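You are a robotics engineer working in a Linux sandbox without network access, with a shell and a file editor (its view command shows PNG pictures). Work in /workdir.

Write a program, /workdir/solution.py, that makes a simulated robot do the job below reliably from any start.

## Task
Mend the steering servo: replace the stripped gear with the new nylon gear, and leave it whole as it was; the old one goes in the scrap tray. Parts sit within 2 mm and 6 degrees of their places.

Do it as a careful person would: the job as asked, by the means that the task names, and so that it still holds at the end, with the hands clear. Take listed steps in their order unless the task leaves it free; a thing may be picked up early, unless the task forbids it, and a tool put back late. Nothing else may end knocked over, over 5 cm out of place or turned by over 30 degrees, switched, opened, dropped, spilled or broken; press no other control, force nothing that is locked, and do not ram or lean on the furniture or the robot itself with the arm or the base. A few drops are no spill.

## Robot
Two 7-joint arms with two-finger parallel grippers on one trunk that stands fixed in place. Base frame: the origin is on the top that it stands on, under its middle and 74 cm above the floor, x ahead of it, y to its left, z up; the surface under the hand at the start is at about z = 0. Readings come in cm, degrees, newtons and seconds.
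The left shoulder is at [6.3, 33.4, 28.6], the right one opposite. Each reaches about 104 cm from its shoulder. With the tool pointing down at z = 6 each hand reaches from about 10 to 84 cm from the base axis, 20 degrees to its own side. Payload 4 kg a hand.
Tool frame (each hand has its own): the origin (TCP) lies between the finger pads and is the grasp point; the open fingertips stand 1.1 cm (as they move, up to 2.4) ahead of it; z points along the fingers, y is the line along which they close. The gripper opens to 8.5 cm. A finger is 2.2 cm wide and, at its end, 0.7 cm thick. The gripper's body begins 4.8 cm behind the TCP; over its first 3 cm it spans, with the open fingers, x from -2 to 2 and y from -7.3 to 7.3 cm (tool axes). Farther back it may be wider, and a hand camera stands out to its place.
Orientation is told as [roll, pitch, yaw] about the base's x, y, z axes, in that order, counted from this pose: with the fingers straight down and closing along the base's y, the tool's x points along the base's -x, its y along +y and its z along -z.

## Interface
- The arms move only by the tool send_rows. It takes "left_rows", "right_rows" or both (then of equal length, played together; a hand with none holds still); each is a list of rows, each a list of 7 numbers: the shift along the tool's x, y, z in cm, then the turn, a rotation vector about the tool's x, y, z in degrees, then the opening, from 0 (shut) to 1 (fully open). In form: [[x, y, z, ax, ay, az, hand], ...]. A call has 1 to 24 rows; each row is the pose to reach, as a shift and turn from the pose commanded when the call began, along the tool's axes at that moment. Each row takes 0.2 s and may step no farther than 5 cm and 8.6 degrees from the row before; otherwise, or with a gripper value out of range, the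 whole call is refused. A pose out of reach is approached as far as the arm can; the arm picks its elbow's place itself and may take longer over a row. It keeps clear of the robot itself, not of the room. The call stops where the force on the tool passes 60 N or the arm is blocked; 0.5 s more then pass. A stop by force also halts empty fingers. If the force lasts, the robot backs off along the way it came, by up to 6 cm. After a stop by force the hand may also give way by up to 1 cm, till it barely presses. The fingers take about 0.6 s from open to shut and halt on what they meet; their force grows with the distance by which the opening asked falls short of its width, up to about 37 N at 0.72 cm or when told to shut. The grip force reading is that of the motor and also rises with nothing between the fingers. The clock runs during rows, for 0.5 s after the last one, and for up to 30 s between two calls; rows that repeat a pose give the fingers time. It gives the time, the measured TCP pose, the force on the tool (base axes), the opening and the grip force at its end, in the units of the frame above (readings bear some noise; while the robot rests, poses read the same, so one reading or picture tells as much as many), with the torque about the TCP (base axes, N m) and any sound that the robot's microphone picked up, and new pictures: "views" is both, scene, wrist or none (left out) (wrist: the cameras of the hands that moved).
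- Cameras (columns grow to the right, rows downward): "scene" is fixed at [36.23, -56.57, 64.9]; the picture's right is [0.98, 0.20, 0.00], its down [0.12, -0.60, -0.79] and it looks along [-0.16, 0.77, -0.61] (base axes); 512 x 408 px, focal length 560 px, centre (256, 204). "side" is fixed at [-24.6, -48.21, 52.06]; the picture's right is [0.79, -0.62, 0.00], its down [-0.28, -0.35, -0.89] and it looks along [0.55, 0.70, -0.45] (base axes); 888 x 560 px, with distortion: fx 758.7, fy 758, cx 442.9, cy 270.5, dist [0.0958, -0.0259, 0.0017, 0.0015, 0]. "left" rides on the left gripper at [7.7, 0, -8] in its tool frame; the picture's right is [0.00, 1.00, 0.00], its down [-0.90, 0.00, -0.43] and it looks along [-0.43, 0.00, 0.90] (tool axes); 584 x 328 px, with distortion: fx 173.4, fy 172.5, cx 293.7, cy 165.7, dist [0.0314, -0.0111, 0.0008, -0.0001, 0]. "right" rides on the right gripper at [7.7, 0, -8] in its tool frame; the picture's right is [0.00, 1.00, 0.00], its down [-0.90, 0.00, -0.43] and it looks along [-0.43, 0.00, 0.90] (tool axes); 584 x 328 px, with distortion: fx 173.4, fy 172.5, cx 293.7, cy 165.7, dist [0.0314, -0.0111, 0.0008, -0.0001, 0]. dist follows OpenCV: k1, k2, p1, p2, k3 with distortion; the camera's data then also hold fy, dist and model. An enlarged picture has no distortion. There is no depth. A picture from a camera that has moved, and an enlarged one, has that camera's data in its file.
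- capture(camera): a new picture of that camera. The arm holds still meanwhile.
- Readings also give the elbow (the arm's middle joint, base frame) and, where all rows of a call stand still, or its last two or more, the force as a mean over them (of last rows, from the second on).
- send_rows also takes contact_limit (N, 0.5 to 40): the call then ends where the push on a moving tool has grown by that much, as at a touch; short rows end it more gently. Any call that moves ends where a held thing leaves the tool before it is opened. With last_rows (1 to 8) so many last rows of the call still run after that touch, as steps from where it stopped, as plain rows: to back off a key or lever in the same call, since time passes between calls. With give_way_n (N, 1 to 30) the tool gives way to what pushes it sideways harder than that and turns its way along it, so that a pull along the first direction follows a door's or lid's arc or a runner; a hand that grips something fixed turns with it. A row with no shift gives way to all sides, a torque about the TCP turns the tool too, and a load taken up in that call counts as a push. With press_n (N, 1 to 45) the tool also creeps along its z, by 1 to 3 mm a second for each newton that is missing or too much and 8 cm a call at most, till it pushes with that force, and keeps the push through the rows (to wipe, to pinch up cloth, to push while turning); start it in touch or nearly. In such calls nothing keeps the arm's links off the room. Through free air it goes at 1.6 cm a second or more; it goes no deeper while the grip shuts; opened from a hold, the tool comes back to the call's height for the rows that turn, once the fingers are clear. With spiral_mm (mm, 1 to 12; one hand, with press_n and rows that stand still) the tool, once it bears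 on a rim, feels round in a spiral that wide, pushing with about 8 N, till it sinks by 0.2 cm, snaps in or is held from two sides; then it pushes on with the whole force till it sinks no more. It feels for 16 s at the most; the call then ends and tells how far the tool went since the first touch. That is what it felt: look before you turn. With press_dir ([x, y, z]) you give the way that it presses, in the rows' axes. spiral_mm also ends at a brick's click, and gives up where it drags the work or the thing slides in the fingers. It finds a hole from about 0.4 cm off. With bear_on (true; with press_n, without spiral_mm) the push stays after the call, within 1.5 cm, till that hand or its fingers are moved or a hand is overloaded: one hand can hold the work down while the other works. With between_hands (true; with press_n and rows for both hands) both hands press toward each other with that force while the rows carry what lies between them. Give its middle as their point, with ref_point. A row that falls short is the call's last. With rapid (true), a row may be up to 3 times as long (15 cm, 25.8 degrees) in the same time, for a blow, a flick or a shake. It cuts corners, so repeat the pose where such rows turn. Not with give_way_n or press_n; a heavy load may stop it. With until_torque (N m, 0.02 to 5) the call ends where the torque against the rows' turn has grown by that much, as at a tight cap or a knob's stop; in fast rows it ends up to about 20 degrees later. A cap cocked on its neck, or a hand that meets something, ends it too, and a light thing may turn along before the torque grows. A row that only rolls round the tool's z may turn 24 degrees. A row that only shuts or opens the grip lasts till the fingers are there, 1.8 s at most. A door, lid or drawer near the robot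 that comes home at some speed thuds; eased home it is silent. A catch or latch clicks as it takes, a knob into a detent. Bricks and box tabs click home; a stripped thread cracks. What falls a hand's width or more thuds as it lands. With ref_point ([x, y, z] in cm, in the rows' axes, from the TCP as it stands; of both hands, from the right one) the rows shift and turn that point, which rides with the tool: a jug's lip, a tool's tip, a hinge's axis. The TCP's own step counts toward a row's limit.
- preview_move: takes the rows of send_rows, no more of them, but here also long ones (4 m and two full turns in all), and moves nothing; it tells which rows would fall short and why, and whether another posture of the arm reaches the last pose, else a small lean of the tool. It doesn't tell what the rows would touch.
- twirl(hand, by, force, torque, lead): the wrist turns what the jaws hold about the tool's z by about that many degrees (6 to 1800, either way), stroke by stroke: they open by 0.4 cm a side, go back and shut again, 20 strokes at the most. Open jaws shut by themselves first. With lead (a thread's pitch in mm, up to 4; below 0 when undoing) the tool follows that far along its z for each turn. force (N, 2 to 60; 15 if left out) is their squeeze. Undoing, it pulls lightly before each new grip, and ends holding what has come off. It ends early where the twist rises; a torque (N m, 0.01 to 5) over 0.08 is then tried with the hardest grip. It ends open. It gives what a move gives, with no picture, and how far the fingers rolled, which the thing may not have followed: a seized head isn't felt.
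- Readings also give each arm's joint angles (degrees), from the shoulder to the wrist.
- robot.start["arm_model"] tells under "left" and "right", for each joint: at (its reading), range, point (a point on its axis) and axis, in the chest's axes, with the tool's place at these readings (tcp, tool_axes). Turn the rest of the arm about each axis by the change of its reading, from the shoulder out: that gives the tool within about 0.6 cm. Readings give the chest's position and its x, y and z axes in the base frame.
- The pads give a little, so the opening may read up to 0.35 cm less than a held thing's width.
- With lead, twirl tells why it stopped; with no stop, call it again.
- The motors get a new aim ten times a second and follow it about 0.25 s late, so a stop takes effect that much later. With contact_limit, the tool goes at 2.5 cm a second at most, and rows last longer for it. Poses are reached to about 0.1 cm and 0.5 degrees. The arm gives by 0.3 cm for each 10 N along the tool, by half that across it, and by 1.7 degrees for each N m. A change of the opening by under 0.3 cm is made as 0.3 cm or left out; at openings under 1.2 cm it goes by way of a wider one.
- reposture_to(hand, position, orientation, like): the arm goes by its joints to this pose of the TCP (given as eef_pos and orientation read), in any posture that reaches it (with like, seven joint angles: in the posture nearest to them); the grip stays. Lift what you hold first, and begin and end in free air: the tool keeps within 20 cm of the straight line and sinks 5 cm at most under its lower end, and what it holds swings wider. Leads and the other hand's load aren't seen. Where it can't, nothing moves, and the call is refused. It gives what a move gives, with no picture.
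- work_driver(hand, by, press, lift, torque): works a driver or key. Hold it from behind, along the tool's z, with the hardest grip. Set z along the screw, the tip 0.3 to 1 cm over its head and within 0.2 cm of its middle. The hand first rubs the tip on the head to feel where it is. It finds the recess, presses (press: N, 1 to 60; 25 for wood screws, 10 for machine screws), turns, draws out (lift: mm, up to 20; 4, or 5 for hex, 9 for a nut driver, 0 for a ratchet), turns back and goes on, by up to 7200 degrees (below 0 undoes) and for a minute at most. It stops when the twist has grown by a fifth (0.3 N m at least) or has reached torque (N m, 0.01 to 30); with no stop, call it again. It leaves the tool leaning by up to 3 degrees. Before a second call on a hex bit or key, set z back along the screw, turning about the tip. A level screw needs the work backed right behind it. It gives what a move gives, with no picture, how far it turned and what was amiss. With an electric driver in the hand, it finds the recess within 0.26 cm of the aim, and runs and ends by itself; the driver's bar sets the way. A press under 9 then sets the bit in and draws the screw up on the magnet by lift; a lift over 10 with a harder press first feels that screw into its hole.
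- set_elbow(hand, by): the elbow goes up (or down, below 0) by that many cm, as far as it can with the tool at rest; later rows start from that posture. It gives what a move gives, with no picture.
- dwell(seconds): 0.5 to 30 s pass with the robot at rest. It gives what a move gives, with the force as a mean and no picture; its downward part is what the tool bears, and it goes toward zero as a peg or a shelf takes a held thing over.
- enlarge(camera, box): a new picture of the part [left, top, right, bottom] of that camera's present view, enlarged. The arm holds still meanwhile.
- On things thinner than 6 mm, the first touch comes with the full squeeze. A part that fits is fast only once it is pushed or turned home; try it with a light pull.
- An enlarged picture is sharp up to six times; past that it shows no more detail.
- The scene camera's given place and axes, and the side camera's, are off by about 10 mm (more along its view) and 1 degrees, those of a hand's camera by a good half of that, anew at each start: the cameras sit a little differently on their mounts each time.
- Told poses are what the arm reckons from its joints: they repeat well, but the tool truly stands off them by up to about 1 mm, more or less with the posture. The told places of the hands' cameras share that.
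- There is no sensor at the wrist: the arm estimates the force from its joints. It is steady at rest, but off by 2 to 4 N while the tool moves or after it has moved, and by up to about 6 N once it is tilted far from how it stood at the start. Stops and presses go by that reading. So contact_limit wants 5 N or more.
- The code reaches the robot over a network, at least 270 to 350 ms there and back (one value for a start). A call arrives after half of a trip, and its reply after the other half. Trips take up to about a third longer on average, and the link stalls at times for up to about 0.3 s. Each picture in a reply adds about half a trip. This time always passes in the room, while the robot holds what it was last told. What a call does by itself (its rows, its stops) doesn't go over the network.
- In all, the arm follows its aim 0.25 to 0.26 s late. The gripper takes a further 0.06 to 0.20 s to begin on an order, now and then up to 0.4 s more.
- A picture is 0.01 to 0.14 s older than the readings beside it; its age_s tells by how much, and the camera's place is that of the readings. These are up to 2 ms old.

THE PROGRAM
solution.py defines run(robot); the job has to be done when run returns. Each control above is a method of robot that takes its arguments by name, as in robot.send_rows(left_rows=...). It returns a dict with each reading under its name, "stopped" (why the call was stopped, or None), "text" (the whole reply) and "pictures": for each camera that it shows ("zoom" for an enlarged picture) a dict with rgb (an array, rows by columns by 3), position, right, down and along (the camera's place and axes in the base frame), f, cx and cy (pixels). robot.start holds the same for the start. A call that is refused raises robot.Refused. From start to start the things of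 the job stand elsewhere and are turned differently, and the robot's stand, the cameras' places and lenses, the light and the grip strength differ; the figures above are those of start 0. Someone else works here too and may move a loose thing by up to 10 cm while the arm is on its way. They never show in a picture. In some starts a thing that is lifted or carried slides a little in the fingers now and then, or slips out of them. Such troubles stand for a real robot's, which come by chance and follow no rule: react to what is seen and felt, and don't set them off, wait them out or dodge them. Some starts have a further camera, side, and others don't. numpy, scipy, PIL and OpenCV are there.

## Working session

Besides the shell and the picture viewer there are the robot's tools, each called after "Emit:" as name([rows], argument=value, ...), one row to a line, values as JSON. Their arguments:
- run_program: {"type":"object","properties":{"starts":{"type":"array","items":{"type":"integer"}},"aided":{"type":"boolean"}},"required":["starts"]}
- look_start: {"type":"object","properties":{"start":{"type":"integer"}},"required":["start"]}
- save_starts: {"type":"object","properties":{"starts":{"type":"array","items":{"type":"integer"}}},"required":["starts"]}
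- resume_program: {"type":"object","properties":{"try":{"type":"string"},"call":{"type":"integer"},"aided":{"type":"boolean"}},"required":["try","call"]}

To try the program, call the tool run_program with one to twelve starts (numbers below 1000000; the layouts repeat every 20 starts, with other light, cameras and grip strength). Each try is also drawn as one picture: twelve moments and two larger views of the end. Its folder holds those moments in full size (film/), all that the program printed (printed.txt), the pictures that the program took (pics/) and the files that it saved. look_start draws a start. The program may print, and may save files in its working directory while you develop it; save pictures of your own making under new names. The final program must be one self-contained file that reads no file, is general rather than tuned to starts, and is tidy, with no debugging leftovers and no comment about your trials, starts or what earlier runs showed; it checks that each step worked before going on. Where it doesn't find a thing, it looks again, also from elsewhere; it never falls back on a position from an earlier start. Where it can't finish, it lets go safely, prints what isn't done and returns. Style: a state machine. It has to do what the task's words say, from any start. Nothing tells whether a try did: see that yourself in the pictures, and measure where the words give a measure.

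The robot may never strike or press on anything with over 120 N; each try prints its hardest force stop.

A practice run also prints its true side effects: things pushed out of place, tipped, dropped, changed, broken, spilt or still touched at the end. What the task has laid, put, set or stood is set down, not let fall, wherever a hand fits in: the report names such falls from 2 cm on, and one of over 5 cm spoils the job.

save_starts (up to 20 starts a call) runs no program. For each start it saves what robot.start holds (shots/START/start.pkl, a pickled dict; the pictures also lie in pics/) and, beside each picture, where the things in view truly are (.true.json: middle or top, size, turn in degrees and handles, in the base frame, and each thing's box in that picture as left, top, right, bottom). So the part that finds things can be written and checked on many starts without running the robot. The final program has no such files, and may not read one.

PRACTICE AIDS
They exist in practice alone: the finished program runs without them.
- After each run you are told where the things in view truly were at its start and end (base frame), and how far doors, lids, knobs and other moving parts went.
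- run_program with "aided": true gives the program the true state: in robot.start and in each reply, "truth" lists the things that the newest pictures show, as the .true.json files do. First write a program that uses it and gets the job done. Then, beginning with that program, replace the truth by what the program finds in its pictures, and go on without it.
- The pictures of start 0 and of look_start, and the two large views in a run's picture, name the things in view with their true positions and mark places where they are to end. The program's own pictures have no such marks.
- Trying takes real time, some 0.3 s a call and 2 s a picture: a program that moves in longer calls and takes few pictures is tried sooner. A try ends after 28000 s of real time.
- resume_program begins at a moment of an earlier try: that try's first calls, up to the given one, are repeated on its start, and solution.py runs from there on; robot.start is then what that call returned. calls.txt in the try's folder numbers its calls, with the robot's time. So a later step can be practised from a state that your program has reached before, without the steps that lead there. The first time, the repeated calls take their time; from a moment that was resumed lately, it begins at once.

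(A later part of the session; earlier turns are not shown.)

```bash
cd /workdir && cat src/50_bench.py
```

```text
# ---------------------------------------------------------------------------
# What is known of the bench, and the choice of grasps and places
# ---------------------------------------------------------------------------

TRAVEL_HEIGHT = 14.0
LEAFLET_FOOT = 12.0         # the leaflet and the wall, from the board's middle line
LEAFLET_SLOPE = 0.6
WALL = 31.0
TRUNK = 9.0                 # the radius of the robot's foot
TIPPED = 8.0                # a part that leans more than this is not upright
PIN_LEAN = 26.0             # how far the hand may lean when it sets a part on a pin
MOST_LEAN = 63              # and how far at all
HOPELESS = 100.0
TRAY_CREEP = (24.0, 48.0)   # a tray that has crept round by this much is turned back
TRAY_TURN = 20.0


@dataclass
class Plan:
    grasp: Pose     # the hand, in the frame of the part
    width: float    # the part's, between the fingers
    berth: Pose     # where the part is to end, in the upright frame of its host or of the base
    lift: float     # how far short of that the hand has to stop, for the fingers' sake


class Bench:
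    def __init__(self):
        self.board = None
        self.servo = Thing("servo", servo_model())
        self.tray = Thing("scrap tray", tray_model(), Handling(0 * UP, 0.5, Grip(2.1, 0.32, 0.6)))
        self.peg = Thing("peg", peg_model())
        gear = Handling(DECK * UP, 1.7, Grip(0.7, 2.3, 0.48), pitch=10.0, alike=30.0)
        self.nylon = Thing("nylon gear", gear_model((245, 243, 231)), gear)
        self.stripped = Thing("stripped gear", gear_model((114, 86, 56)), gear)
        self.output = Thing("output gear", output_gear_model(), Handling(
            vec(PIN_SPACING, 0, DECK), 1.35, Grip(1.28, 2.3, 0.6), pitch=10.0))
        self.cover = Thing("gear cover", cover_model(), Handling(
            vec(-0.2, 0, 4.08), 3.6, Grip(1.5, 3.5, 1.0), Grip(1.3, 8.02, 1.0, 90.0), snaps=True))
        self.horn = Thing("servo horn", horn_model(), Handling(
            vec(PIN_SPACING, 0, 6.79), 0.9, Grip(1.04, 2.58, 0.72), Grip(0.25, 1.28, 0.45, floor=0.58),
            pitch=45.0))
        self.parts = [self.horn, self.cover, self.output, self.stripped, self.nylon]
        self.things = [self.servo, self.tray, self.peg, *self.parts]
        for part in self.parts[:-1]:
            part.host, part.place = self.servo, part.home
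        self.spoilt_spots = []
        self.tray_at_first = None

    def ends(self):
        """Each part with the place where it is to end, in the order of the work."""
        return [(self.stripped, self.tray),
                *((part, self.servo) for part in (self.nylon, self.output, self.cover, self.horn))]

    def next_step(self):
        """The part that is to move next, and its new host; with no host it goes on the board."""
        steps = [(part, host) for part, host in self.ends() if part.host is not host]
        if self.nylon.host is not self.servo:
            aside = {self.output: self.peg, self.stripped: self.tray}
            steps = [(part, aside.get(part)) for part in self.seated()] + steps
        if not steps:
            return self.tray if self.tray_turn() else None, None
        strays = [(part, None) for part in self.parts if part is not steps[0][0] and self.in_the_way(part)]
        return (strays + steps)[0]

    def tray_turn(self):
        """How far to turn the tray back: tipped over the board's edge, it creeps during the work."""
        first, now = self.tray_at_first, self.tray.pose
        angle = wrap(first.yaw - now.yaw, 180)
        crept = norm(first.pos - now.pos) < 4.5 and TRAY_CREEP[0] < abs(angle) < TRAY_CREEP[1]
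        return np.copysign(TRAY_TURN, angle) if crept else 0.0

    def lost(self):
        return [thing for thing in self.things if not thing.place]

    def seated(self):
        return [part for part in self.parts if part.host is self.servo]

    def appearance(self, thing):
        """The thing's model; that of the servo takes in the parts that sit in it."""
        model = thing.model
        for part in self.seated() if thing is self.servo else ():
            shapes = (shape.plus(part.model.plain, part.home.pos)
                      for shape in (model.plain, model.outline, model.detail))
            model = Model(*shapes, part.model.colour if part is self.cover else model.colour)
        return model

    def solids(self, near, without=()):
        return [(thing.pose, thing.model.blocks) for thing in self.things
                if thing.pose and thing not in without and norm(thing.pose.pos - near) < 22]

    def ground(self, points):
        inside = (np.abs(self.board.into(points)[..., :2]) < BOARD_HALF).all(-1)
        return BOARD_TOP * inside

    def supports(self, point):
        """The heights of the surfaces on which a part near the point may lie."""
        around = at_height(point, 0) + 1.5 * heading(np.arange(0, 360, 90))
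        heights = set(self.ground(around))
        for thing in (self.servo, self.tray, self.cover):
            for block in thing.model.blocks[:3] if thing.pose else ():
                top = thing.pose.out(block.centre + block.half * UP)[2]
                if block.distance(thing.pose.into(at_height(point, top))) < 1.0:
                    heights.add(round(top, 1))
        return sorted(heights)

    def propped(self, view, rim, yaw):
        """The tray, flat or tipped over the board's edge, where the view shows its rim's middle."""
        pixel, top = view.project(rim), self.tray.model.height * UP
        base = grid(*(np.linspace(-half, half, 17) for half in TRAY_RIM[:2]), 0.0).reshape(-1, 3)
        base = base @ turn(yaw * UP).T
        pose = Pose.of(at_height(rim, BOARD_TOP / 2), yaw)
        for _ in range(2):
            place = view.ground(pixel, pose.out(top)[2]) - pose.rot @ top
            x, y, z = linprog(UP, -base - UP, -self.ground(place + base), bounds=(None, None)).x
            pose = Pose.of(at_height(place, z), yaw, np.degrees(vec(y, -x, 0)))
        return view.slid(pose.shifted(rim - pose.out(top)), rim, z)

    def promise(self, thing, view, point):
        """How likely the thing is to be at a spot of its colour."""
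        foot = view.ground(view.project(point), BOARD_TOP)
        taken = not view.clear(foot[None], self.solids(foot, [thing]))[0]
        off_limits = self.board.into(point)[1] > LEAFLET_FOOT or norm(foot[:2]) < TRUNK
        far = 0.0 if thing.last_seen is None else norm((point - thing.last_seen)[:2])
        return np.exp(-far / 20) * (0.25 if taken else 1.0) * (0.15 if off_limits else 1.0)

    def mistaken(self, part, view, pose, cover):
        """Whether what fits as the part is something else, going by its place and its colour."""
        wheels = [other.pose.out(other.handling.grip.height * UP) for other in self.parts
                  if other.pose and other.model.round and other is not part]
        wheels += [self.servo.pose.out(BRASS_GEAR)] if self.servo.pose else []
        if part.model.round and any(norm(pose.out(part.handling.grip.height * UP) - wheel) < 1.0
                                    for wheel in wheels):
            return True
        if part.pose:
            return False
        body = pose.out(part.model.core)
        shown = view.clear(body, cover)
        hull = pose.out(part.model.hull)
        buried = any(block.distance(frame.into(hull)).min() < -0.55
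                     for frame, blocks in cover for block in blocks)
        if shown.mean() < 0.4 or buried:
            return True
        warmth = vec(1, -1, 0)
        seen = np.median(view.colours(body[None, shown])[0] @ warmth)
        wanted = tint(part.model.colour) @ warmth
        return abs(seen - wanted) > 0.3 + 0.5 * abs(wanted)

    def lying(self, thing, view, point):
        """Every way in which the thing may lie where the view shows the point."""
        if thing is self.tray:
            outward = self.board.rot @ (np.sign(self.board.into(point)) * vec(1, 1, 0))
            return [self.propped(view, point + shift * outward, yaw)
                    for shift in (-1.0, 1.0) for yaw in range(0, 180, 6)]
        model, turns = thing.model, []
        for tilt in {*model.tilts, *[90] * (thing in self.parts)}:
            flat = tilt in (0, 180)
            step = 6 if not model.round else 360 if flat else 24
            hinges = (0,) if flat or model.round else (0, 90, 180, 270)
            turns += [turn(yaw * UP) @ turn(tilt * heading(hinge))
                      for yaw in range(0, 360, step) for hinge in hinges]
        heights = self.supports(point) if thing in self.parts else [BOARD_TOP]
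        guesses = []
        for pose in (model.lying(rot, height * UP) for rot in turns for height in heights):
            middle = pose.out(model.middle)
            guesses.append(pose.shifted(view.ground(view.project(point), middle[2]) - middle))
        if heights[-1] > BOARD_TOP:
            guesses += tumbled(model, view, point, self.solids(point, [thing]))
        return guesses

    def level(self, part, pose):
        """The height of the seat or the surface on which the part stands upright, if it does."""
        seats = (self.servo, part.home.pos), (self.peg, PEG_SHOULDER * UP)
        places = [host.pose.out(seat) for host, seat in seats if host.pose]
        places.append(at_height(pose.pos, self.ground(pose.pos)))
        heights = [place[2] for place in places if norm(place - pose.pos) < 0.35]
        return heights[0] if heights and pose.tilt < 5 else None

    def settle(self, thing, pose):
        """Notes the thing's pose, and what it sits in or on."""
        thing.put(Pose(pose.pos) if thing is self.peg else pose)
        if thing is self.tray:
            self.tray_at_first = self.tray_at_first or pose
        if thing not in self.parts:
            return
        if self.servo.pose:
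            off = (self.servo.pose @ thing.home).inverse() @ pose
            spin = 0.0 if thing.model.round else off.yaw
            if norm(off.pos) < 0.18 and off.tilt < 4 and abs(spin) < 4:
                thing.put(pose, self.servo)
        if self.peg.pose and norm(self.peg.pose.into(pose.pos) - PEG_SHOULDER * UP) < 0.4:
            thing.put(pose, self.peg)
        if self.tray.pose:
            inside = self.tray.pose.into(thing.middle)
            if (np.abs(inside[:2]) < TRAY_RIM[:2]).all() and inside[2] < 2.0:
                thing.put(pose, self.tray)

    def in_the_way(self, part):
        """Whether a loose part lies on the servo or close beside it, or a good one in the tray."""
        if part.host or not part.pose:
            return part.host is self.tray and part is not self.stripped
        corners = self.servo.pose.into(part.pose.out(part.model.corners))
        return Block((5.0, 3.6), 0, 12).distance(corners).min() < 0

    def room(self, points):
        """How far the points stay from the leaflet and the wall behind it."""
        _, y, z = self.board.into(points).T
        return (np.minimum(LEAFLET_FOOT + LEAFLET_SLOPE * z, WALL) - y).min()

    def crowding(self, points, without=()):
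        """A cost that grows as the points come near anything, or stray low over unknown ground."""
        solids = self.solids(at_height(points[points[:, 2].argmin()], 0), without)
        solids.append((self.board, [Block(BOARD_HALF, 0, BOARD_TOP)]))
        low = points[points[:, 2] < TRAVEL_HEIGHT - 2]
        gaps = [self.room(points) / 3, points[:, 2].min()]
        for frame, blocks in solids if len(low) else ():
            local = frame.into(low)
            gaps += [block.distance(local).min() for block in blocks]
        gaps = np.array(gaps)
        astray = (np.abs(self.board.into(low[low[:, 2] < 9])[:, :2]) - BOARD_HALF - 6).max(initial=0)
        return 1.5 * (np.maximum(1.4 - gaps, 0) ** 2).sum() + astray / 2 + HOPELESS * (gaps.min() < 0.02)

    def free_spots(self, part, hands):
        """The roomiest places on the board, handy to the servo, that the hands can reach."""
        reach = BOARD_HALF - part.model.radius - 1.5
        points = self.board.out(grid(*(np.arange(-r, r, 0.5) for r in reach), BOARD_TOP)).reshape(-1, 3)
        gap = np.full(len(points), 5.0 + part.model.radius)
        for thing in self.things:
            if thing.pose and thing is not part and not isinstance(thing.host, Hand):
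                frame, half = thing.model.footprint(thing.pose)
                gap = np.minimum(gap, Block(half, -20, 20).distance(frame.into(points)))
        if part is self.horn and self.cover.host is self.servo:
            for reserved in self.free_spots(self.cover, hands)[:1]:
                gap = np.minimum(gap, norm(points - reserved) - self.cover.model.radius)
        cost = 0.08 * norm(points - self.servo.pose.pos) - gap
        for hand in hands:
            cost += 0.5 * np.maximum(30 - norm((points - hand.shoulder)[:, :2]), 0)
        free, found = gap > part.model.radius, []
        for spot in self.spoilt_spots:
            free &= norm(points - spot) > 3
        while free.any() and len(found) < 2:
            found.append(points[free][cost[free].argmin()])
            free &= norm(points - found[-1]) > 5
        return found

    def berths(self, part, host, places, hold):
        """The poses in which the part, so held, may be left on that host, each with a cost."""
        if part is self.tray:
            return [(0.0, part.pose.spun(self.tray_turn()))]
        if host is self.servo:
            home = self.servo.pose @ part.home
            return [(2.0 * bool(spin % part.handling.alike), home.spun(spin))
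                    for spin in np.arange(0, 360, part.handling.pitch)]
        berths = []
        for tilt in (0,) if host is self.peg else part.model.tilts:
            no_gain = tilt > max(part.pose.tilt - 20, 0) and not isinstance(part.host, Hand)
            cost = 0.0 if host else tilt / 15 + 40 * no_gain
            for pitch in {tilt, -tilt % 360}:
                lean = least_turn(hold.rot[2], turn((0, pitch, 0)) @ UP)
                if norm(lean) <= MOST_LEAN:
                    pose = part.model.lying(turn(lean) @ hold.rot.T, 0 * UP)
                    berths += [(cost + rank, place @ pose) for rank, place in places]
        return berths

    def stances(self, part, grip):
        """Frames at the grip, as upright as may be, along whose y the fingers can close."""
        pose = part.pose
        if part is self.tray:
            return [pose @ Pose.of(at_height(TRAY_RIM * heading(wall), grip.height), wall + spin)
                    for wall in range(0, 360, 90) for spin in (90, -90)]
        if not part.model.round:
            spins = grip.spin + vec(0, 180)
        elif pose.tilt < TIPPED:
            spins = np.arange(0, 360, 10) - part.home.yaw
        elif pose.tilt < 180 - TIPPED:
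            spins = bearing(pose.rot[2]) + vec(0, 15, -15, 30, -30, 180, 195, 165, 210, 150)
        else:
            spins = np.arange(0, 360, 30)
        lines = [line for line in heading(spins + 90) @ pose.rot.T if abs(line[2]) < 0.5]
        return [Pose(pose.out(grip.height * UP), np.stack([x, y, np.cross(x, y)], 1))
                for y in lines for x in [unit(np.cross(y, UP))]]

    def grasps(self, part, grip):
        """The poses in which a hand may take the part by that grip, each with a cost."""
        pose, fingers = part.pose, finger_blocks(grip.width)
        tips = np.vstack([fingers[1].corners(), fingers[4].corners()])
        floors = (UP, part.model.bottom(pose) + grip.floor), (pose.axis, pose.pos @ pose.axis + 0.2)
        leans = range(-MOST_LEAN, MOST_LEAN + 1, 7) if self.tipped(part) else (0, 12, -12, 22, -22)
        grasps = []
        for frame, lean in product(self.stances(part, grip), leans):
            frame, options = frame @ Pose(rot=turn((0, lean, 0))), []
            for shift in (0, 0.4, -0.4, 0.75, -0.75):
                grasp = frame @ Pose((shift, 0, fingertip(grip.width) - grip.depth))
                lift = max([0.0] + [(level - (grasp.out(tips) @ up).min()) / (grasp.axis @ up)
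                                    for up, level in floors if grasp.axis @ up > 0.4])
                if lift < grip.depth - 0.1:
                    options.append((1.2 * abs(shift) + 4 * lift, grasp.shifted(lift * grasp.axis)))
            grasps += cheapest(options)[:1 if self.tipped(part) else 3]
        return grasps

    def tipped(self, part):
        return part is not self.tray and part.pose.tilt > TIPPED

    def plan(self, hand, part, host, hands):
        """The best way for the hand to take the part to the host, or None if there is none."""
        held, on_pin = part.host is hand, host in (self.servo, self.peg)
        if held:
            width, grasps = hand.asked + SQUEEZE, [(0.0, hand.pose)]
        else:
            for grip in filter(None, (part.handling.grip, part.handling.spare)):
                width, grasps = grip.width, self.grasps(part, grip)
                if grasps:
                    break
        points, known = hand_points(width, part.clear_opening(width)), {}

        def judge(pose):
            """The cost of having the hand there, and its twist."""
            key = (*np.round(pose.pos, 1), *np.round(pose.rot[:2].ravel() * 30))
            if key not in known:
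                crowding = self.crowding(pose.out(points), [part])
                known[key] = hand.strain(pose) + crowding, hand.twist(pose)
            return known[key]

        def next_cost(berth):
            """What it will cost to take up again a part that is left tipped."""
            place, lean = berth.out(part.model.middle) + 2 * UP, 40 * unit(berth.lean)
            poses = [Pose.of(place, bearing(berth.axis) + spin, lean) for spin in (0, 180)]
            return sum(min(judge(pose)[0], 40) for pose in poses) / 2

        if host:
            spots = [host.pose.out((PEG_SHOULDER if host is self.peg else TRAY_FLOOR + 0.4) * UP)]
        else:
            spots = self.free_spots(part, hands)
        places = [(rank, Pose.of(spot, yaw)) for rank, spot in enumerate(spots) for yaw in range(0, 360, 20)]
        may_drop = not (part.handling.snaps and on_pin) if held else self.tipped(part) and not on_pin
        twist, options = hand.twist(hand.aim), []
        if not held:
            grasps = [(extra + judge(grasp)[0] + abs(judge(grasp)[1] - twist) / 150, grasp)
                      for extra, grasp in grasps]
        for grasp_cost, grasp in cheapest(grasps)[:160]:
            hold, twist = part.pose.inverse() @ grasp, hand.twist(grasp)
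            for extra, berth in self.berths(part, host, places, hold):
                if not host and part is not self.tray and berth.tilt > TIPPED:
                    extra += next_cost(berth) / 2
                for lift in (0.0, 0.3, 0.6, 0.9) if may_drop else (0.0,):
                    goal = berth.shifted(lift * UP) @ hold
                    if not on_pin or goal.tilt < PIN_LEAN:
                        cost, goal_twist = judge(goal)
                        total = grasp_cost + extra + 4 * lift + cost + abs(goal_twist - twist) / 150
                        options.append((total, grasp, goal, Plan(hold, width, berth, lift)))
        for _, grasp, goal, way in cheapest(options):
            if (held or hand.reaches(grasp, TRAVEL_HEIGHT)) and hand.reaches(goal, TRAVEL_HEIGHT):
                way.berth = host.pose.upright.inverse() @ way.berth if host else way.berth
                return way
        return None


def cheapest(options):
    """The options that are not hopeless, by their cost, which is their first item."""
    return sorted((option for option in options if option[0] < HOPELESS), key=lambda option: option[0])
```

```bash
cd /workdir && cat src/60_machine.py
```

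```text
# ---------------------------------------------------------------------------
# The job
# ---------------------------------------------------------------------------

LOOK_HEIGHT = 20.0
OVERVIEW_HEIGHT = 28.0
REST_HEIGHT = 45.0
SEATED = 0.2                # a part that stops less than this short of its seat is in it
SNAP_FORCES = (26, 32, 38)
HEAVY = 5.5                 # more load than this is no loose part
MOST_SETBACKS = 25
MOST_STATES = 320


class State(Enum):
    SURVEY = auto()         # find the board, and move the other hand out of the way
    CHOOSE = auto()         # decide what comes next
    SEARCH = auto()         # find a thing whose place is not known
    CALIBRATE = auto()      # learn how the camera sits on the working hand
    PLAN = auto()           # choose the grasp and the place to go
    SWAP = auto()           # let the other hand take over the work
    APPROACH = auto()       # go over the part and measure it
    GRASP = auto()          # take it and draw it free
    CARRY = auto()          # bring it over its place and measure that
    ALIGN = auto()          # hold it just over its place and measure it again
    LAY = auto()            # lower it till it lies on the board or in the tray
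    INSERT = auto()         # or lower it onto its pin till it is seated
    SNAP = auto()           # press the cover till it snaps home
    STRAIGHTEN = auto()     # turn the tray back, if it has crept round
    RELEASE = auto()        # let go, and see that it is where it should be
    INSPECT = auto()        # look over the finished work
    RECOVER = auto()        # get clear after a setback
    ABANDON = auto()        # set down what is in the hand
    WITHDRAW = auto()       # take the hand away
    REPORT = auto()
    DONE = auto()


AFTER_SETBACK = {State.SURVEY: State.WITHDRAW, State.RECOVER: State.CHOOSE,
                 State.ABANDON: State.WITHDRAW, State.WITHDRAW: State.REPORT}


class Stuck(Exception):
    """The job cannot go on."""


class Repair:
    def __init__(self, robot):
        self.robot = robot
        self.bench = Bench()
        self.hand, self.other = Hand(robot, "right"), Hand(robot, "left")
        self.part = self.host = self.way = None     # what goes where (no host: the board), and how
        self.handled = set()
        self.swaps = 0                              # since a part was last moved

    def run(self):
        state, setbacks, count = State.SURVEY, 0, 0
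        while state is not State.DONE:
            count += 1
            try:
                if state is State.CHOOSE and (setbacks > MOST_SETBACKS or count > MOST_STATES):
                    raise Stuck("too many attempts")
                state = getattr(self, state.name.lower())()
            except (Setback, self.robot.Refused) as setback:
                print(f"{state.name}: {setback}")
                setbacks += 1
                state = AFTER_SETBACK.get(state, State.RECOVER)
            except Stuck as reason:
                print(f"{state.name}: {reason}")
                state = State.ABANDON

    # -- the states

    def survey(self):
        pictures = self.robot.start["pictures"]
        views = [View(pictures[name]) for name in ("right", "left", "scene", "side") if name in pictures]
        self.bench.board = next(filter(None, map(find_board, views)), None)
        for azimuth in (50, 30, 70):
            if not self.bench.board:
                point = at_height(self.hand.shoulder + 42 * heading(azimuth), REST_HEIGHT)
                self.hand.travel(Pose.of(point, azimuth - 120), REST_HEIGHT)
                self.bench.board = find_board(self.hand.look())
        if not self.bench.board:
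            raise Stuck("the repair board is nowhere to be seen")
        self.rest(self.other)
        return State.CHOOSE

    def choose(self):
        if self.bench.servo.pose and not self.hand.calibrated:
            return State.CALIBRATE
        if self.bench.lost():
            return State.SEARCH
        if not self.holding():
            self.part, self.host = self.bench.next_step()
        return State.PLAN if self.part else State.INSPECT

    def search(self):
        bench, thing = self.bench, self.bench.lost()[0]
        if thing.last_seen is not None and self.find_at(thing, thing.last_seen):
            return State.CHOOSE
        model, tried = bench.appearance(thing), []
        stations = (4, -3, None), (14, -6, 70), (-10, -4, -70), (18, -8, -70), (0, -8, 70), (-18, -6, 0)
        for x, y, twist in stations:
            self.stand(bench.board.out((x, y, 0)), OVERVIEW_HEIGHT, twist)
            view = self.hand.look()
            bench.board = find_board(view) or bench.board
            places = []
            for strength, point in spots(view, bench.board, model, BOARD_TOP + 0.6 * model.height):
                tries = sum(norm(point - other) < 2.5 for other in tried)
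                places.append((-strength * bench.promise(thing, view, point) / (1 + tries), point))
            for _, point in cheapest(places)[:3]:
                if self.find_at(thing, point):
                    return State.CHOOSE
                tried.append(point)
        raise Stuck(f"the {thing.name} is nowhere to be seen")

    def calibrate(self):
        bench, hand, servo = self.bench, self.hand, self.bench.servo
        model, cover = bench.appearance(servo), bench.solids(servo.middle, [servo, *bench.seated()])
        views, sightings, misfit = [], [], 0.0
        first = np.copysign(110, hand.twist(hand.aim))
        for count, twist in enumerate(np.linspace(first, -first, 5)):
            self.stand(servo.pose.pos, TRAVEL_HEIGHT + 6 * (count % 2), twist)
            views.append(hand.look(servo.middle, model.radius + 2))
            for view in views:
                view.pose = view.told @ hand.mount
            sightings = list(filter(None, (sight(model, view, servo.pose, cover) for view in views)))
            if sightings:
                hand.mount, pose, misfit = solve_mount(sightings)
                servo.put(pose)
        if len(sightings) < 4 or misfit > 0.15:
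            hand.mount = Pose()
            servo.lose()
            raise Setback(f"the views of the {hand.side} camera do not agree")
        hand.calibrated = True
        return State.CHOOSE

    def plan(self):
        bench, held = self.bench, self.holding()
        hosts = [self.host]
        if held and self.part is bench.output:
            hosts.append(bench.peg)
        if held or self.swaps or self.host is bench.peg or bench.tipped(self.part):
            hosts.append(None)
        for host in dict.fromkeys(hosts):
            hands = [self.hand] if host is self.host else [self.hand, self.other]
            self.way = bench.plan(self.hand, self.part, host, hands)
            if self.way:
                self.host = host
                return State.CARRY if held else State.APPROACH
        if held or self.swaps > 2:
            raise Stuck(f"there is no way to move the {self.part.name}")
        return State.SWAP

    def swap(self):
        self.rest(self.hand)
        self.hand, self.other = self.other, self.hand
        self.hand.barred = []
        self.swaps += 1
        if self.swaps == 2 and self.part.host not in (self.bench.servo, self.bench.peg):
            self.part.lose()
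        return State.CHOOSE

    def approach(self):
        hand, part = self.hand, self.part
        planned = part.pose
        self.go(self.grasp_pose(), TRAVEL_HEIGHT)
        hand.jaws(part.clear_opening(self.way.width))
        self.measure_with_host(part)
        if not differ(part.pose, planned) and self.grasp_pose().pos[2] < TRAVEL_HEIGHT - 7:
            hand.move(self.grasp_pose().shifted(4 * UP))
            self.measure(part)
        return State.CHOOSE if differ(part.pose, planned) else State.GRASP

    def grasp(self):
        hand, part = self.hand, self.part
        goal, width = self.grasp_pose(), self.way.width
        hand.move(goal.shifted(2.5 * UP), 1.0)
        if hand.sink(2.5, 0.3) and hand.pose.pos[2] > goal.pos[2] + 0.15:
            hand.barred.append(goal)
            raise Setback(f"the fingers met something on their way to the {part.name}")
        hand.jaws(width - SQUEEZE)
        self.handled.add(part)
        if abs(hand.opening - width) > 0.25:
            part.lose()
            raise Setback(f"the fingers did not close on the {part.name}")
        if part is self.bench.tray:
            return State.STRAIGHTEN
        pose, host = part.pose, part.host
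        part.put(pose, hand)
        if host and part.handling.snaps and not self.comes_free():
            part.put(pose, host)
            raise Setback(f"the {part.name} does not come free")
        hand.rise(goal.pos[2] + part.handling.entry + 0.4, 0.25)
        hand.rise(TRAVEL_HEIGHT, 1.5)
        return State.CARRY

    def carry(self):
        planned = self.berth_pose()
        self.keep_hold()
        radius = self.part.model.radius
        hanging = radius if max(self.part.pose.tilt, planned.tilt) > 45 else 0.0
        self.go(self.set_pose() @ Pose((radius - 1.2, 0, 0)), TRAVEL_HEIGHT + hanging)
        self.keep_hold()
        if self.host:
            self.measure(self.host)
        self.measure(self.part)
        if not self.host:
            self.see_room(planned)
        moved = differ(self.berth_pose(), planned, 1.5, 8.0)
        slid = differ(self.part.place.inverse(), self.way.grasp, 0.5, 5.0)
        return State.CHOOSE if moved or slid else State.ALIGN

    def align(self):
        hand, part, bench = self.hand, self.part, self.bench
        entries = {bench.servo: part.handling.entry, bench.peg: PEG_ENTRY}
        hover = (entries.get(self.host, 2.4) + 0.6 - self.way.lift) * UP
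        planned = self.set_pose()
        hand.move(planned.shifted(hover), 1.5)
        self.keep_hold()
        self.measure(part)
        if differ(self.set_pose(), planned):
            raise Setback(f"the {part.name} slid in the fingers")
        hand.move(self.set_pose().shifted(hover), 0.3)
        hand.sounds = ""
        return State.INSERT if self.host in entries else State.LAY

    def lay(self):
        hand, lift = self.hand, self.way.lift
        rocks = bool(self.host) and self.host.pose.tilt > 3
        down = hand.sink(self.gap() - 0.4, 0.2) or rocks or hand.sink(0.4 if lift else 2.4, 0.12) or lift
        self.keep_hold()
        if not down or self.gap() > 0.8:
            raise Setback(f"the {self.part.name} did not come to rest in its place")
        return State.RELEASE

    def insert(self):
        hand, part = self.hand, self.part
        snaps = part.handling.snaps and self.host is self.bench.servo
        hand.sink(self.gap() + (0.0 if self.way.lift else 0.6), 0.12)
        self.keep_hold()
        if self.gap() > SEATED:
            hand.press(8)
            for _ in range(2):
                if self.gap() > SEATED:
                    hand.press(10, spiral_mm=3)
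                    hand.press(8, at_height(self.set_pose().pos - hand.pose.pos, 0))
            hand.ease_off()
            self.keep_hold()
        if self.gap() > SEATED and "snap" not in hand.sounds:
            raise Setback(f"the {part.name} stopped {self.gap():.1f} cm short of its seat")
        return State.SNAP if snaps else State.RELEASE

    def snap(self):
        for force in SNAP_FORCES:
            if "snap" not in self.hand.sounds:
                self.hand.press(force)
        self.hand.ease_off()
        if "snap" not in self.hand.sounds and self.comes_free():
            raise Setback(f"the {self.part.name} did not snap home")
        return State.RELEASE

    def straighten(self):
        hand, tray = self.hand, self.bench.tray
        goal = hand.aim.swung(self.bench.tray_turn() * tray.pose.axis, tray.pose.pos)
        hand.rise(hand.aim.pos[2] + tray.handling.entry, 0.2)
        hand.move(goal.shifted(tray.handling.entry * UP), 0.2)
        hand.move(goal.shifted(0.2 * UP), 0.2)
        return State.RELEASE

    def release(self):
        hand, part = self.hand, self.part
        part.put(self.berth_pose(), self.host)
        hand.jaws(part.clear_opening(self.way.width))
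        hand.rise(hand.aim.pos[2] + 2.5, 0.6)
        hand.rise(TRAVEL_HEIGHT)
        self.measure_with_host(part)
        if self.host and part.host is not self.host:
            raise Setback(f"the {part.name} is not where it should be")
        self.swaps, hand.barred = 0, []
        return State.CHOOSE

    def inspect(self):
        bench = self.bench
        self.hand.jaws(FULL_OPENING)
        for things in ((bench.tray, bench.stripped), (bench.servo, bench.cover, bench.horn)):
            self.stand(things[0].pose.pos, TRAVEL_HEIGHT + 2)
            for thing in things:
                self.measure(thing)
        return State.CHOOSE if bench.next_step()[0] else State.WITHDRAW

    def recover(self):
        hand = self.hand
        if not self.holding():
            hand.jaws(max(hand.asked, hand.opening + JAW_PLAY * (hand.opening > hand.asked + 0.3)))
        hand.aim = hand.pose
        hand.rise(TRAVEL_HEIGHT, 0.5)
        return State.CHOOSE

    def abandon(self):
        hand = self.hand
        if self.holding():
            self.host, self.way = None, self.bench.plan(hand, self.part, None, [hand])
            if self.way:
                self.go(self.set_pose(), TRAVEL_HEIGHT)
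        return State.WITHDRAW

    def withdraw(self):
        hand = self.hand
        if self.holding():
            hand.sink(hand.aim.pos[2], 0.2)
            self.part.lose()
            hand.jaws(hand.opening + JAW_PLAY)
        hand.rise(OVERVIEW_HEIGHT, 2.0)
        return State.REPORT

    def report(self):
        undone = [f"the {part.name} is not in the {host.name}" for part, host in self.bench.ends()
                  if part.host is not host]
        print("Not done: " + "; ".join(undone) if undone else "The servo is mended.")
        return State.DONE

    # -- moving

    def grasp_pose(self):
        return self.part.pose @ self.way.grasp

    def berth_pose(self):
        return self.host.pose.upright @ self.way.berth if self.host else self.way.berth

    def set_pose(self):
        return self.berth_pose().shifted(self.way.lift * UP) @ self.part.place.inverse()

    def gap(self):
        """How far the part in the hand is above its place."""
        return self.hand.pose.pos[2] - self.set_pose().pos[2]

    def go(self, pose, height):
        """Brings the hand over the pose, to that height."""
        goal = Pose(at_height(pose.pos, height), pose.rot)
        try:
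            self.hand.travel(goal, max(self.hand.aim.pos[2], height))
        except Shortfall:
            self.hand.barred.append(pose)
            raise

    def stand(self, point, height, twist=None):
        """Brings the hand over the point, or as near as it can get, for a look."""
        hand, options = self.hand, []
        twist = hand.twist(hand.aim) if twist is None else twist
        points = hand_points(FULL_OPENING)
        for offset in (vec(0, 0, 0), *(7 * heading(np.arange(0, 360, 60)))):
            place = at_height(point + offset, height)
            for roll in (twist, *range(-120, 121, 30)):
                pose = Pose.of(place, bearing(place - hand.shoulder) + roll - 180)
                cost = hand.strain(pose) + self.bench.crowding(pose.out(points), [self.part])
                options.append((cost + norm(offset) / 4 + abs(roll - twist) / 60, pose))
        for _, pose in cheapest(options):
            if hand.reaches(pose, hand.aim.pos[2]):
                self.go(pose, height)
                return True
        return False

    def rest(self, hand):
        """Lifts the hand and swings it away from the board, clear of the wall."""
        board, options = self.bench.board, []
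        hand.rise(LOOK_HEIGHT)
        twist, points = np.clip(hand.twist(hand.aim), -120, 120), hand_points(FULL_OPENING)
        for azimuth in range(-75, 76, 15):
            place = at_height(hand.shoulder + 25 * heading(azimuth), REST_HEIGHT)
            pose = Pose.of(place, azimuth + twist - 180)
            room = [self.bench.room(step.out(points)) for step in hand.route(hand.aim, pose, 5.0, 20.0)]
            if min(room) > min(room[0], 4.0) - 1.0 and room[-1] > 3.0:
                options.append((-Block(BOARD_HALF, 0, 100).distance(board.into(place)), pose))
        for _, pose in cheapest(options):
            if hand.reaches(pose, REST_HEIGHT):
                return hand.move(pose)

    def holding(self):
        """Whether the part is in the hand; one that has left it is lost."""
        hand, part = self.hand, self.part
        if part and part.host is hand and hand.opening < hand.asked + SQUEEZE - 0.4:
            part.lose()
        return bool(part) and part.host is hand

    def keep_hold(self):
        if not self.holding():
            raise Setback(f"the {self.part.name} left the fingers")

    def comes_free(self):
        """Pulls at the part; one that is fast to the servo is lowered again."""
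        hand, start = self.hand, self.hand.aim
        hand.sounds = ""
        hand.rise(start.pos[2] + 1.25, 0.25)
        if "pop" in hand.sounds or hand.load < HEAVY:
            return True
        hand.move(start, 0.25)
        return False

    # -- looking

    def fit(self, thing, view, guesses, radius):
        """Fits the thing to the view and notes its place; says whether it was there."""
        bench = self.bench
        model = bench.appearance(thing)
        cover = bench.solids(guesses[0].pos, [thing, *(bench.seated() if thing is bench.servo else ())])
        flat = thing in (bench.servo, bench.peg) and self.hand.calibrated
        view = view.yellow_outline() if thing is bench.tray else view
        fit = locate(model, view, guesses, radius, FLAT if flat else FREE, cover)
        if thing is bench.tray and fit.pose:
            guess = bench.propped(view, fit.pose.out(model.height * UP), fit.pose.yaw)
            propped = locate(model, view, [guess], 0.6, PROPPED, cover)
            close = propped.pose and propped.pose.angle_to(fit.pose) < 8
            fit = propped if close and propped.share > 0.7 * fit.share else fit
        if fit.share < SURE_FIT or fit.pinning < PINNED * (1 if thing.pose else 2):
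            return False
        if thing in bench.parts:
            return self.note_part(thing, view, thing.steadied(fit.pose), cover)
        bench.settle(thing, fit.pose)
        return True

    def note_part(self, part, view, pose, cover):
        """Notes a part's place, sharpened by what it lies on; says whether it was that part."""
        bench, model = self.bench, part.model
        if bench.mistaken(part, view, pose, cover):
            return False
        if part.host is self.hand:
            part.put(pose, self.hand)
            return True
        level = bench.level(part, pose)
        if level is not None:
            middle = pose.out(part.handling.grip.height * UP)
            upright = view.slid(pose.swung(-pose.lean, middle), middle, level)
            pose = refine(model.detail, view, upright, FLAT, FINE_STAGES, cover).pose
        elif pose.tilt > TIPPED:
            middle = pose.out(model.middle)
            hover = min(model.bottom(pose) - vec(*bench.supports(middle)), key=abs)
            pose = view.slid(pose, middle, pose.pos[2] - hover) if abs(hover) < 0.45 else pose
        bench.settle(part, pose)
        if part.host is bench.servo and part not in self.handled and model.round:
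            part.home = Pose.of(part.handling.seat, part.place.yaw)
            bench.nylon.home = bench.stripped.home
        return True

    def measure(self, thing):
        """Looks closely at a thing, where it is believed to be."""
        pose, middle = thing.pose, thing.middle
        view = self.hand.look(middle, thing.model.radius + 1.0)
        if thing is not self.bench.tray and self.fit(thing, view, [pose], 0.6):
            return
        if thing.host is self.hand:
            axes, grip = self.hand.pose.rot, pose.out(thing.handling.grip.height * UP)
            guesses = [pose.swung(axes @ vec(roll, pitch, 0), grip)
                       for roll in range(-24, 25, 8) for pitch in range(-40, 41, 8)]
            if not self.fit(thing, view, guesses, 1.5) and self.host in (self.bench.servo, self.bench.peg):
                self.host = None
                raise Setback(f"the {thing.name} cannot be made out in the fingers")
        elif not self.fit(thing, view, self.bench.lying(thing, view, middle), 2.0):
            thing.lose()
            raise Setback(f"the {thing.name} is not where it was")

    def measure_with_host(self, part):
        """Measures a part, after what it sits in; the peg cannot be seen under its gear."""
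        if part.host and part.host is not self.bench.peg:
            self.measure(part.host)
        self.measure(part)

    def find_at(self, thing, point):
        if not self.stand(point, LOOK_HEIGHT):
            return False
        view = self.hand.look(point, thing.model.radius + 3.0)
        return self.fit(thing, view, self.bench.lying(thing, view, point), 2.5)

    def see_room(self, berth):
        """Makes sure that nothing has come to lie where the part is to be set down."""
        bench, step = self.bench, 0.2
        spot, half = self.part.model.footprint(berth)
        view = self.hand.look(spot.pos, self.part.model.radius + 2.0)
        points = spot.out(grid(*(np.arange(-h, h, step) for h in half + 0.5), 0.0))
        shown = view.clear(points.reshape(-1, 3), bench.solids(spot.pos)).reshape(points.shape[:2])
        taken = np.uint8(shown & ~bluish(view.colours(points)))
        if cv2.erode(taken, np.ones((3, 3)), borderValue=0).sum() * step ** 2 > 0.6:
            bench.spoilt_spots.append(spot.pos)
            raise Setback("the spot on the board is not free")


def differ(pose, other, distance=0.4, angle=4.0):
    return norm(pose.pos - other.pos) > distance or pose.angle_to(other) > angle


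def run(robot):
    Repair(robot).run()
```

```bash
cd /workdir && cat build.sh dev/debug.py dev/drop.py dev/show.sh dev/ed.py; ls runs | tail -30
```

```text
#!/bin/bash
cd /workdir
if [ "$1" = final ]; then cat src/*.py > solution.py
elif [ "$1" = drop ]; then cat src/*.py dev/debug.py dev/drop.py > solution.py; [ -n "$2" ] && echo "_ONLY = [$2]" >> solution.py
else cat src/*.py dev/debug.py > solution.py; fi
python -c "import ast;ast.parse(open('/workdir/solution.py').read())" && wc -l solution.py


# ---- development hooks (not part of the final program)
import time as _time, pickle as _pickle
np.set_printoptions(precision=2, suppress=True, linewidth=200)
_N = [0]; _J = [None]; _WATCH = ('repair board', 'scrap tray')
def _p(pose): return 'None' if pose is None else '%s yaw %.1f tilt %.1f' % (pose.pos, pose.yaw, pose.tilt)
def _draw(model, pose, view, cover, text):
    im = view.rgb.copy()
    if pose is not None:
        p, d, idx = model.detail.seen(pose, view, cover); m = Match(model.detail, pose, view, 0.04, 0.015, cover)
        ok = set(m.index[np.abs(m.errors(pose)) < 1.2]) if len(m.index) else set()
        if len(p):
            px, n = view.normals(pose.out(p), d @ pose.rot.T)
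            for q, nn, i in zip(px, n, idx):
                t = vec(nn[1], -nn[0]) * 1.2
                cv2.line(im, tuple(((q - t) * 16).astype(int)), tuple(((q + t) * 16).astype(int)), (0, 255, 0) if i in ok else (255, 0, 255), 1, cv2.LINE_AA, 4)
    cv2.putText(im, text, (4, 320), 0, 0.5, (255, 255, 0), 1)
    return im
_locate = locate
def locate(model, view, guesses, radius, slack, cover=()):
    t = _time.process_time(); fit = _locate(model, view, guesses, radius, slack, cover); share, pose = fit.share, fit.pose; _N[0] += 1
    print('      L%03d n=%d share %.2f %s (%.1fs)' % (_N[0], len(guesses), share, _p(pose), _time.process_time() - t))
    cv2.imwrite('L%03d.jpg' % _N[0], _draw(model, pose, view, cover, '%.2f' % share)[..., ::-1])
    pl = lambda p: (p.pos, p.rot)
    bl = lambda c: [(pl(f), [(b.round, b.half, b.centre) for b in bs]) for f, bs in c]
    b = _J[0].bench
    _pickle.dump(dict(rgb=cv2.imencode('.png', view.rgb)[1], f=view.f, centre=view.centre, pose=pl(view.pose), told=pl(view.told), vcover=bl(view.cover), guesses=[pl(g) for g in guesses], radius=radius, slack=slack, cover=bl(cover), share=share, result=pose and pl(pose),
                      name=next((t.name for t in b.things if t.model is model), 'servo'), seated=[p.name for p in b.seated()], held=_J[0].part.name if _J[0].part and _J[0].part.host is _J[0].hand else None), open('L%03d.pkl' % _N[0], 'wb'))
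    return fit
_solve = solve_mount
def solve_mount(s):
    r = _solve(s); print('      mount', r[0].pos, turn_vector(r[0].rot), _p(r[1]), 'misfit %.3f' % r[2]); return r
_send = Hand.send
def _dsend(self, poses, **o):
    r = _send(self, poses, **o); t = self.reading['text']
    extra = [l for l in t.split('\n') if not l.startswith(('t:', 'left_', 'right_', 'chest')) and 'joints allow' not in l and 'stops so far' not in l]
    F = self.read('contact_force')
    if extra or o or norm(F) > 5 or not r:
        print('      send', o or '', 'at', self.pose.pos, 'err', self.pose.pos - poses[-1].pos, 'F', F, 'w', self.opening, extra or '')
    return r
Hand.send = _dsend
_reaches = Hand.reaches
def _dreach(self, goal, h):
    n = len(self.barred); r = _reaches(self, goal, h)
    if len(self.barred) > n: print('      unreachable', _p(goal))
    return r
Hand.reaches = _dreach
def _wrap_state(name):
    f = getattr(Repair, name)
    def g(self):
        _J[0] = self; t = _time.process_time()
        if name != 'choose': print('%6.1f %s %s %s -> %s' % (self.hand.reading['t'], name.upper(), self.hand.side, self.bench.lost()[0].name if name == 'search' else self.part and self.part.name, self.host and self.host.name))
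        if 'truth' in self.robot.start and name in ('recover', 'abandon'):
            print('      TRUE', *['%s %s %s %s;' % (x['name'], x['centre'], x.get('yaw'), x.get('tilt')) for x in self.robot.capture(camera='scene')['truth'] if 'centre' in x and x['name'] not in _WATCH])
        r = f(self)
        if name == 'survey': print('      board', _p(self.bench.board), 'rest', _p(self.other.pose))
        if name == 'plan' and self.way: print('      grasp', _p(self.grasp_pose()), 'berth', _p(self.berth_pose()), 'goal', _p(self.berth_pose() @ self.way.grasp), 'lift', self.way.lift, '(%.1fs)' % (_time.process_time() - t))
        return r
    setattr(Repair, name, g)
for _s in State:
    if _s is not State.DONE: _wrap_state(_s.name.lower())
_fit = Repair.fit
def _dfit(self, thing, view, guesses, radius):
    r = _fit(self, thing, view, guesses, radius)
    if r and thing.host: print('         %s in %s: %s' % (thing.name, getattr(thing.host, 'name', 'hand'), _p(thing.place)), thing.place.lean if thing.host is self.hand else '')
    return r
Repair.fit = _dfit
_LOG = open('log.txt', 'w'); _stdprint = print
def print(*a):
    _stdprint(*a, file=_LOG, flush=True)
    if not str(a[0]).startswith(' ') and not str(a[0])[0].isdigit(): _stdprint(*a)


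# ---- development: let one part fall on its way, to practise the recovery
_CASES = [('servo horn', None), ('output gear', 'peg'), ('nylon gear', 'servo'), ('gear cover', None), ('output gear', 'servo'), ('stripped gear', 'scrap tray'), ('servo horn', 'servo'), ('gear cover', 'servo')]
_DROPPED = []
_carry = Repair.carry
def _dcarry(self):
    rng = np.random.default_rng(int(self.robot.start['pictures']['scene']['rgb'].sum()))
    case = _CASES[rng.integers(len(_CASES))] if _ONLY is None else _CASES[_ONLY[rng.integers(len(_ONLY))]]
    if not _DROPPED and case == (self.part.name, self.host and self.host.name):
        _DROPPED.append(1); hand = self.hand
        goal = self.set_pose(); R = hand.route(hand.aim, Pose(at_height(goal.pos, TRAVEL_HEIGHT), goal.rot), 3.0)
        k = max(1, int(len(R) * rng.uniform(0.15, 0.85))); rows = hand.rows(R[:k + 2][:20])
        for r in rows[hand.side + '_rows'][k - 1:]: r[6] += 1.8 / 8.5
        hand.reading = self.robot.send_rows(**rows); hand.aim = R[:k + 2][:20][-1]
        hand.send([hand.aim] * 3)
        print('DROP', case)
    return _carry(self)
Repair.carry = _dcarry
_ONLY = None
#!/bin/bash
# show.sh RUN [from] [to]: compact log
f=/workdir/runs/$1/log.txt; [ -f $f ] || f=/workdir/runs/$1/printed.txt
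sed -e 's/"stopped in row \([0-9]*\) (\(.*\) hand): the force on the tool changed.*got"/touch r\1/' -e "s/{'contact_limit': \(.*\)} at/cl\1 at/" -e 's/ ([0-9.]*s)$//' -e 's/^   */ /' $f | awk -v a=${2:-0} -v b=${3:-99999} '{ if ($2 ~ /^[A-Z]+$/ && $1+0==$1) t=$1; if (t>=a && t<=b) print }' | cut -c1-220
def sub(p, old, new, n=1):
    p='/workdir/src/'+p if not p.startswith('/') else p
    s=open(p).read()
    assert s.count(old)>=1, (p, old)
    assert n==0 or s.count(old)==n, (p, s.count(old), old)
    open(p,'w').write(s.replace(old,new))
def between(p, a, b, new):
    p='/workdir/src/'+p if not p.startswith('/') else p
    s=open(p).read(); i=s.index(a); j=s.index(b,i+1) if b else len(s)
    open(p,'w').write(s[:i]+new+s[j:])
024_start122
024_start123
024_start124
024_start125
024_start126
024_start127
024_start128
024_start130
024_start131
025_start0
026_start119
026_start120
026_start121
026_start122
026_start123
026_start124
026_start125
026_start127
026_start128
026_start131
027_start100
027_start101
027_start102
027_start103
027_start119
027_start120
027_start121
027_start124
027_start126
027_start130
```

```bash
cd /workdir && dev/show.sh 027_start102 | grep -n -E "rest|SWAP|SURVEY|did not|blocked|other arm" | head -20; echo; dev/show.sh 027_start119 | grep -n -E "rest|SWAP|SURVEY|did not|blocked|other arm" | head; echo; grep -h "rest" runs/023_*/log.txt runs/024_*/log.txt | grep board | cut -c1-200; ls runs/027_start102 | grep -v '^L' ; ls runs/027_start102/film
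```

```text
1: 0.0 SURVEY right None -> None
13: board [36.12 10.05  0.  ] yaw -128.9 tilt 0.0 rest [41.03 35.73 35.42] yaw 0.1 tilt 0.1
87:SEARCH: the right hand did not get where it was sent
92:SEARCH: the right hand did not get where it was sent

1: 0.0 SURVEY right None -> None
13: board [30.43  6.96  0.  ] yaw -134.5 tilt 0.0 rest [39.57 37.33 33.98] yaw 0.1 tilt 0.1
150: send  at [37.92 24.9  21.62] err [ 0.15  0.26 -6.38] F [-0.9 -0.1  0. ] w 1.25 ['stopped in row 6 (right hand): the arm was blocked (hand on the other arm); the commanded pose is now the measured one']
151:WITHDRAW: the right hand did not get where it was sent

      board [26.59  3.25 -0.  ] yaw -86.8 tilt 0.0 rest [12.28 57.64 44.95] yaw 135.0 tilt 0.2
      board [26.49 16.65  0.  ] yaw -131.3 tilt 0.0 rest [12.24 57.57 44.98] yaw 14.8 tilt 0.2
      board [36.1  10.01 -0.  ] yaw -128.9 tilt 0.0 rest [41.05 35.71 44.99] yaw 0.1 tilt 0.1
      board [28.63  8.66 -0.  ] yaw -136.7 tilt 0.0 rest [12.12 57.48 44.99] yaw 135.0 tilt 0.1
      board [30.8 11.8  0. ] yaw -101.5 tilt 0.0 rest [12.79 57.58 45.01] yaw 15.1 tilt 0.1
      board [25.47  5.12  0.  ] yaw -100.4 tilt 0.0 rest [12.67 57.66 44.98] yaw 15.1 tilt 0.2
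      board [32.92  9.24 -0.  ] yaw -124.0 tilt 0.0 rest [12.08 57.5  44.99] yaw 135.0 tilt 0.2
      board [24.81 -4.67 -0.  ] yaw -79.4 tilt 0.0 rest [18.41 55.13 45.01] yaw 120.0 tilt 0.1
      board [30.25  1.22  0.  ] yaw -137.0 tilt 0.0 rest [12.4  57.7  44.96] yaw 135.2 tilt 0.1
      board [34.73  3.4  -0.  ] yaw -132.7 tilt 0.0 rest [12.38 57.67 45.02] yaw 135.0 tilt 0.2
      board [34.33 12.18  0.  ] yaw -123.6 tilt 0.0 rest [12.66 57.69 44.95] yaw 15.0 tilt 0.1
      board [26.67  0.02 -0.  ] yaw -97.3 tilt 0.0 rest [12.32 57.65 44.99] yaw 135.2 tilt 0.2
      board [29.91  6.19 -0.  ] yaw -135.4 tilt 0.0 rest [39.57 37.33 45.  ] yaw 0.1 tilt 0.1
      board [26.44  6.35  0.  ] yaw -86.7 tilt 0.0 rest [12.08 57.45 44.97] yaw 135.2 tilt 0.1
      board [27.23 16.87 -0.  ] yaw -131.9 tilt 0.0 rest [12.42 57.7  44.99] yaw 15.1 tilt 0.2
      board [35.83  9.58 -0.  ] yaw -129.9 tilt 0.0 rest [12.62 57.65 45.  ] yaw 14.8 tilt 0.1
      board [27.14  0.88 -0.  ] yaw -131.8 tilt 0.0 rest [12.47 57.64 45.02] yaw 135.1 tilt 0.1
      board [21.43  1.07 -0.  ] yaw -91.5 tilt 0.0 rest [12.3  57.65 44.99] yaw 135.0 tilt 0.1
      board [29.68 10.11 -0.  ] yaw -136.9 tilt 0.0 rest [12.12 57.52 45.05] yaw 134.9 tilt 0.2
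      board [31.48  9.16 -0.  ] yaw -128.9 tilt 0.0 rest [12.57 57.61 45.01] yaw 15.1 tilt 0.3
      board [30.14  6.35 -0.  ] yaw -88.0 tilt 0.0 rest [12.57 57.76 44.93] yaw 14.8 tilt 0.3
      board [31.83 11.62  0.  ] yaw -102.2 tilt 0.0 rest [12.7  57.72 45.  ] yaw 15.1 tilt 0.1
      board [34.54  8.68 -0.  ] yaw -134.5 tilt 0.0 rest [12.67 57.58 45.03] yaw 14.9 tilt 0.2
      board [32.72  7.56  0.  ] yaw -128.5 tilt 0.0 rest [12.08 57.52 44.99] yaw 134.9 tilt 0.1
calls.txt
film
film.png
log.txt
pics
printed.txt
solution.py
00_0s.png
01_23s.png
02_56s.png
03_82s.png
04_106s.png
05_147s.png
06_169s.png
07_246s.png
08_308s.png
09_387s.png
10_538s.png
11_595s.png
```

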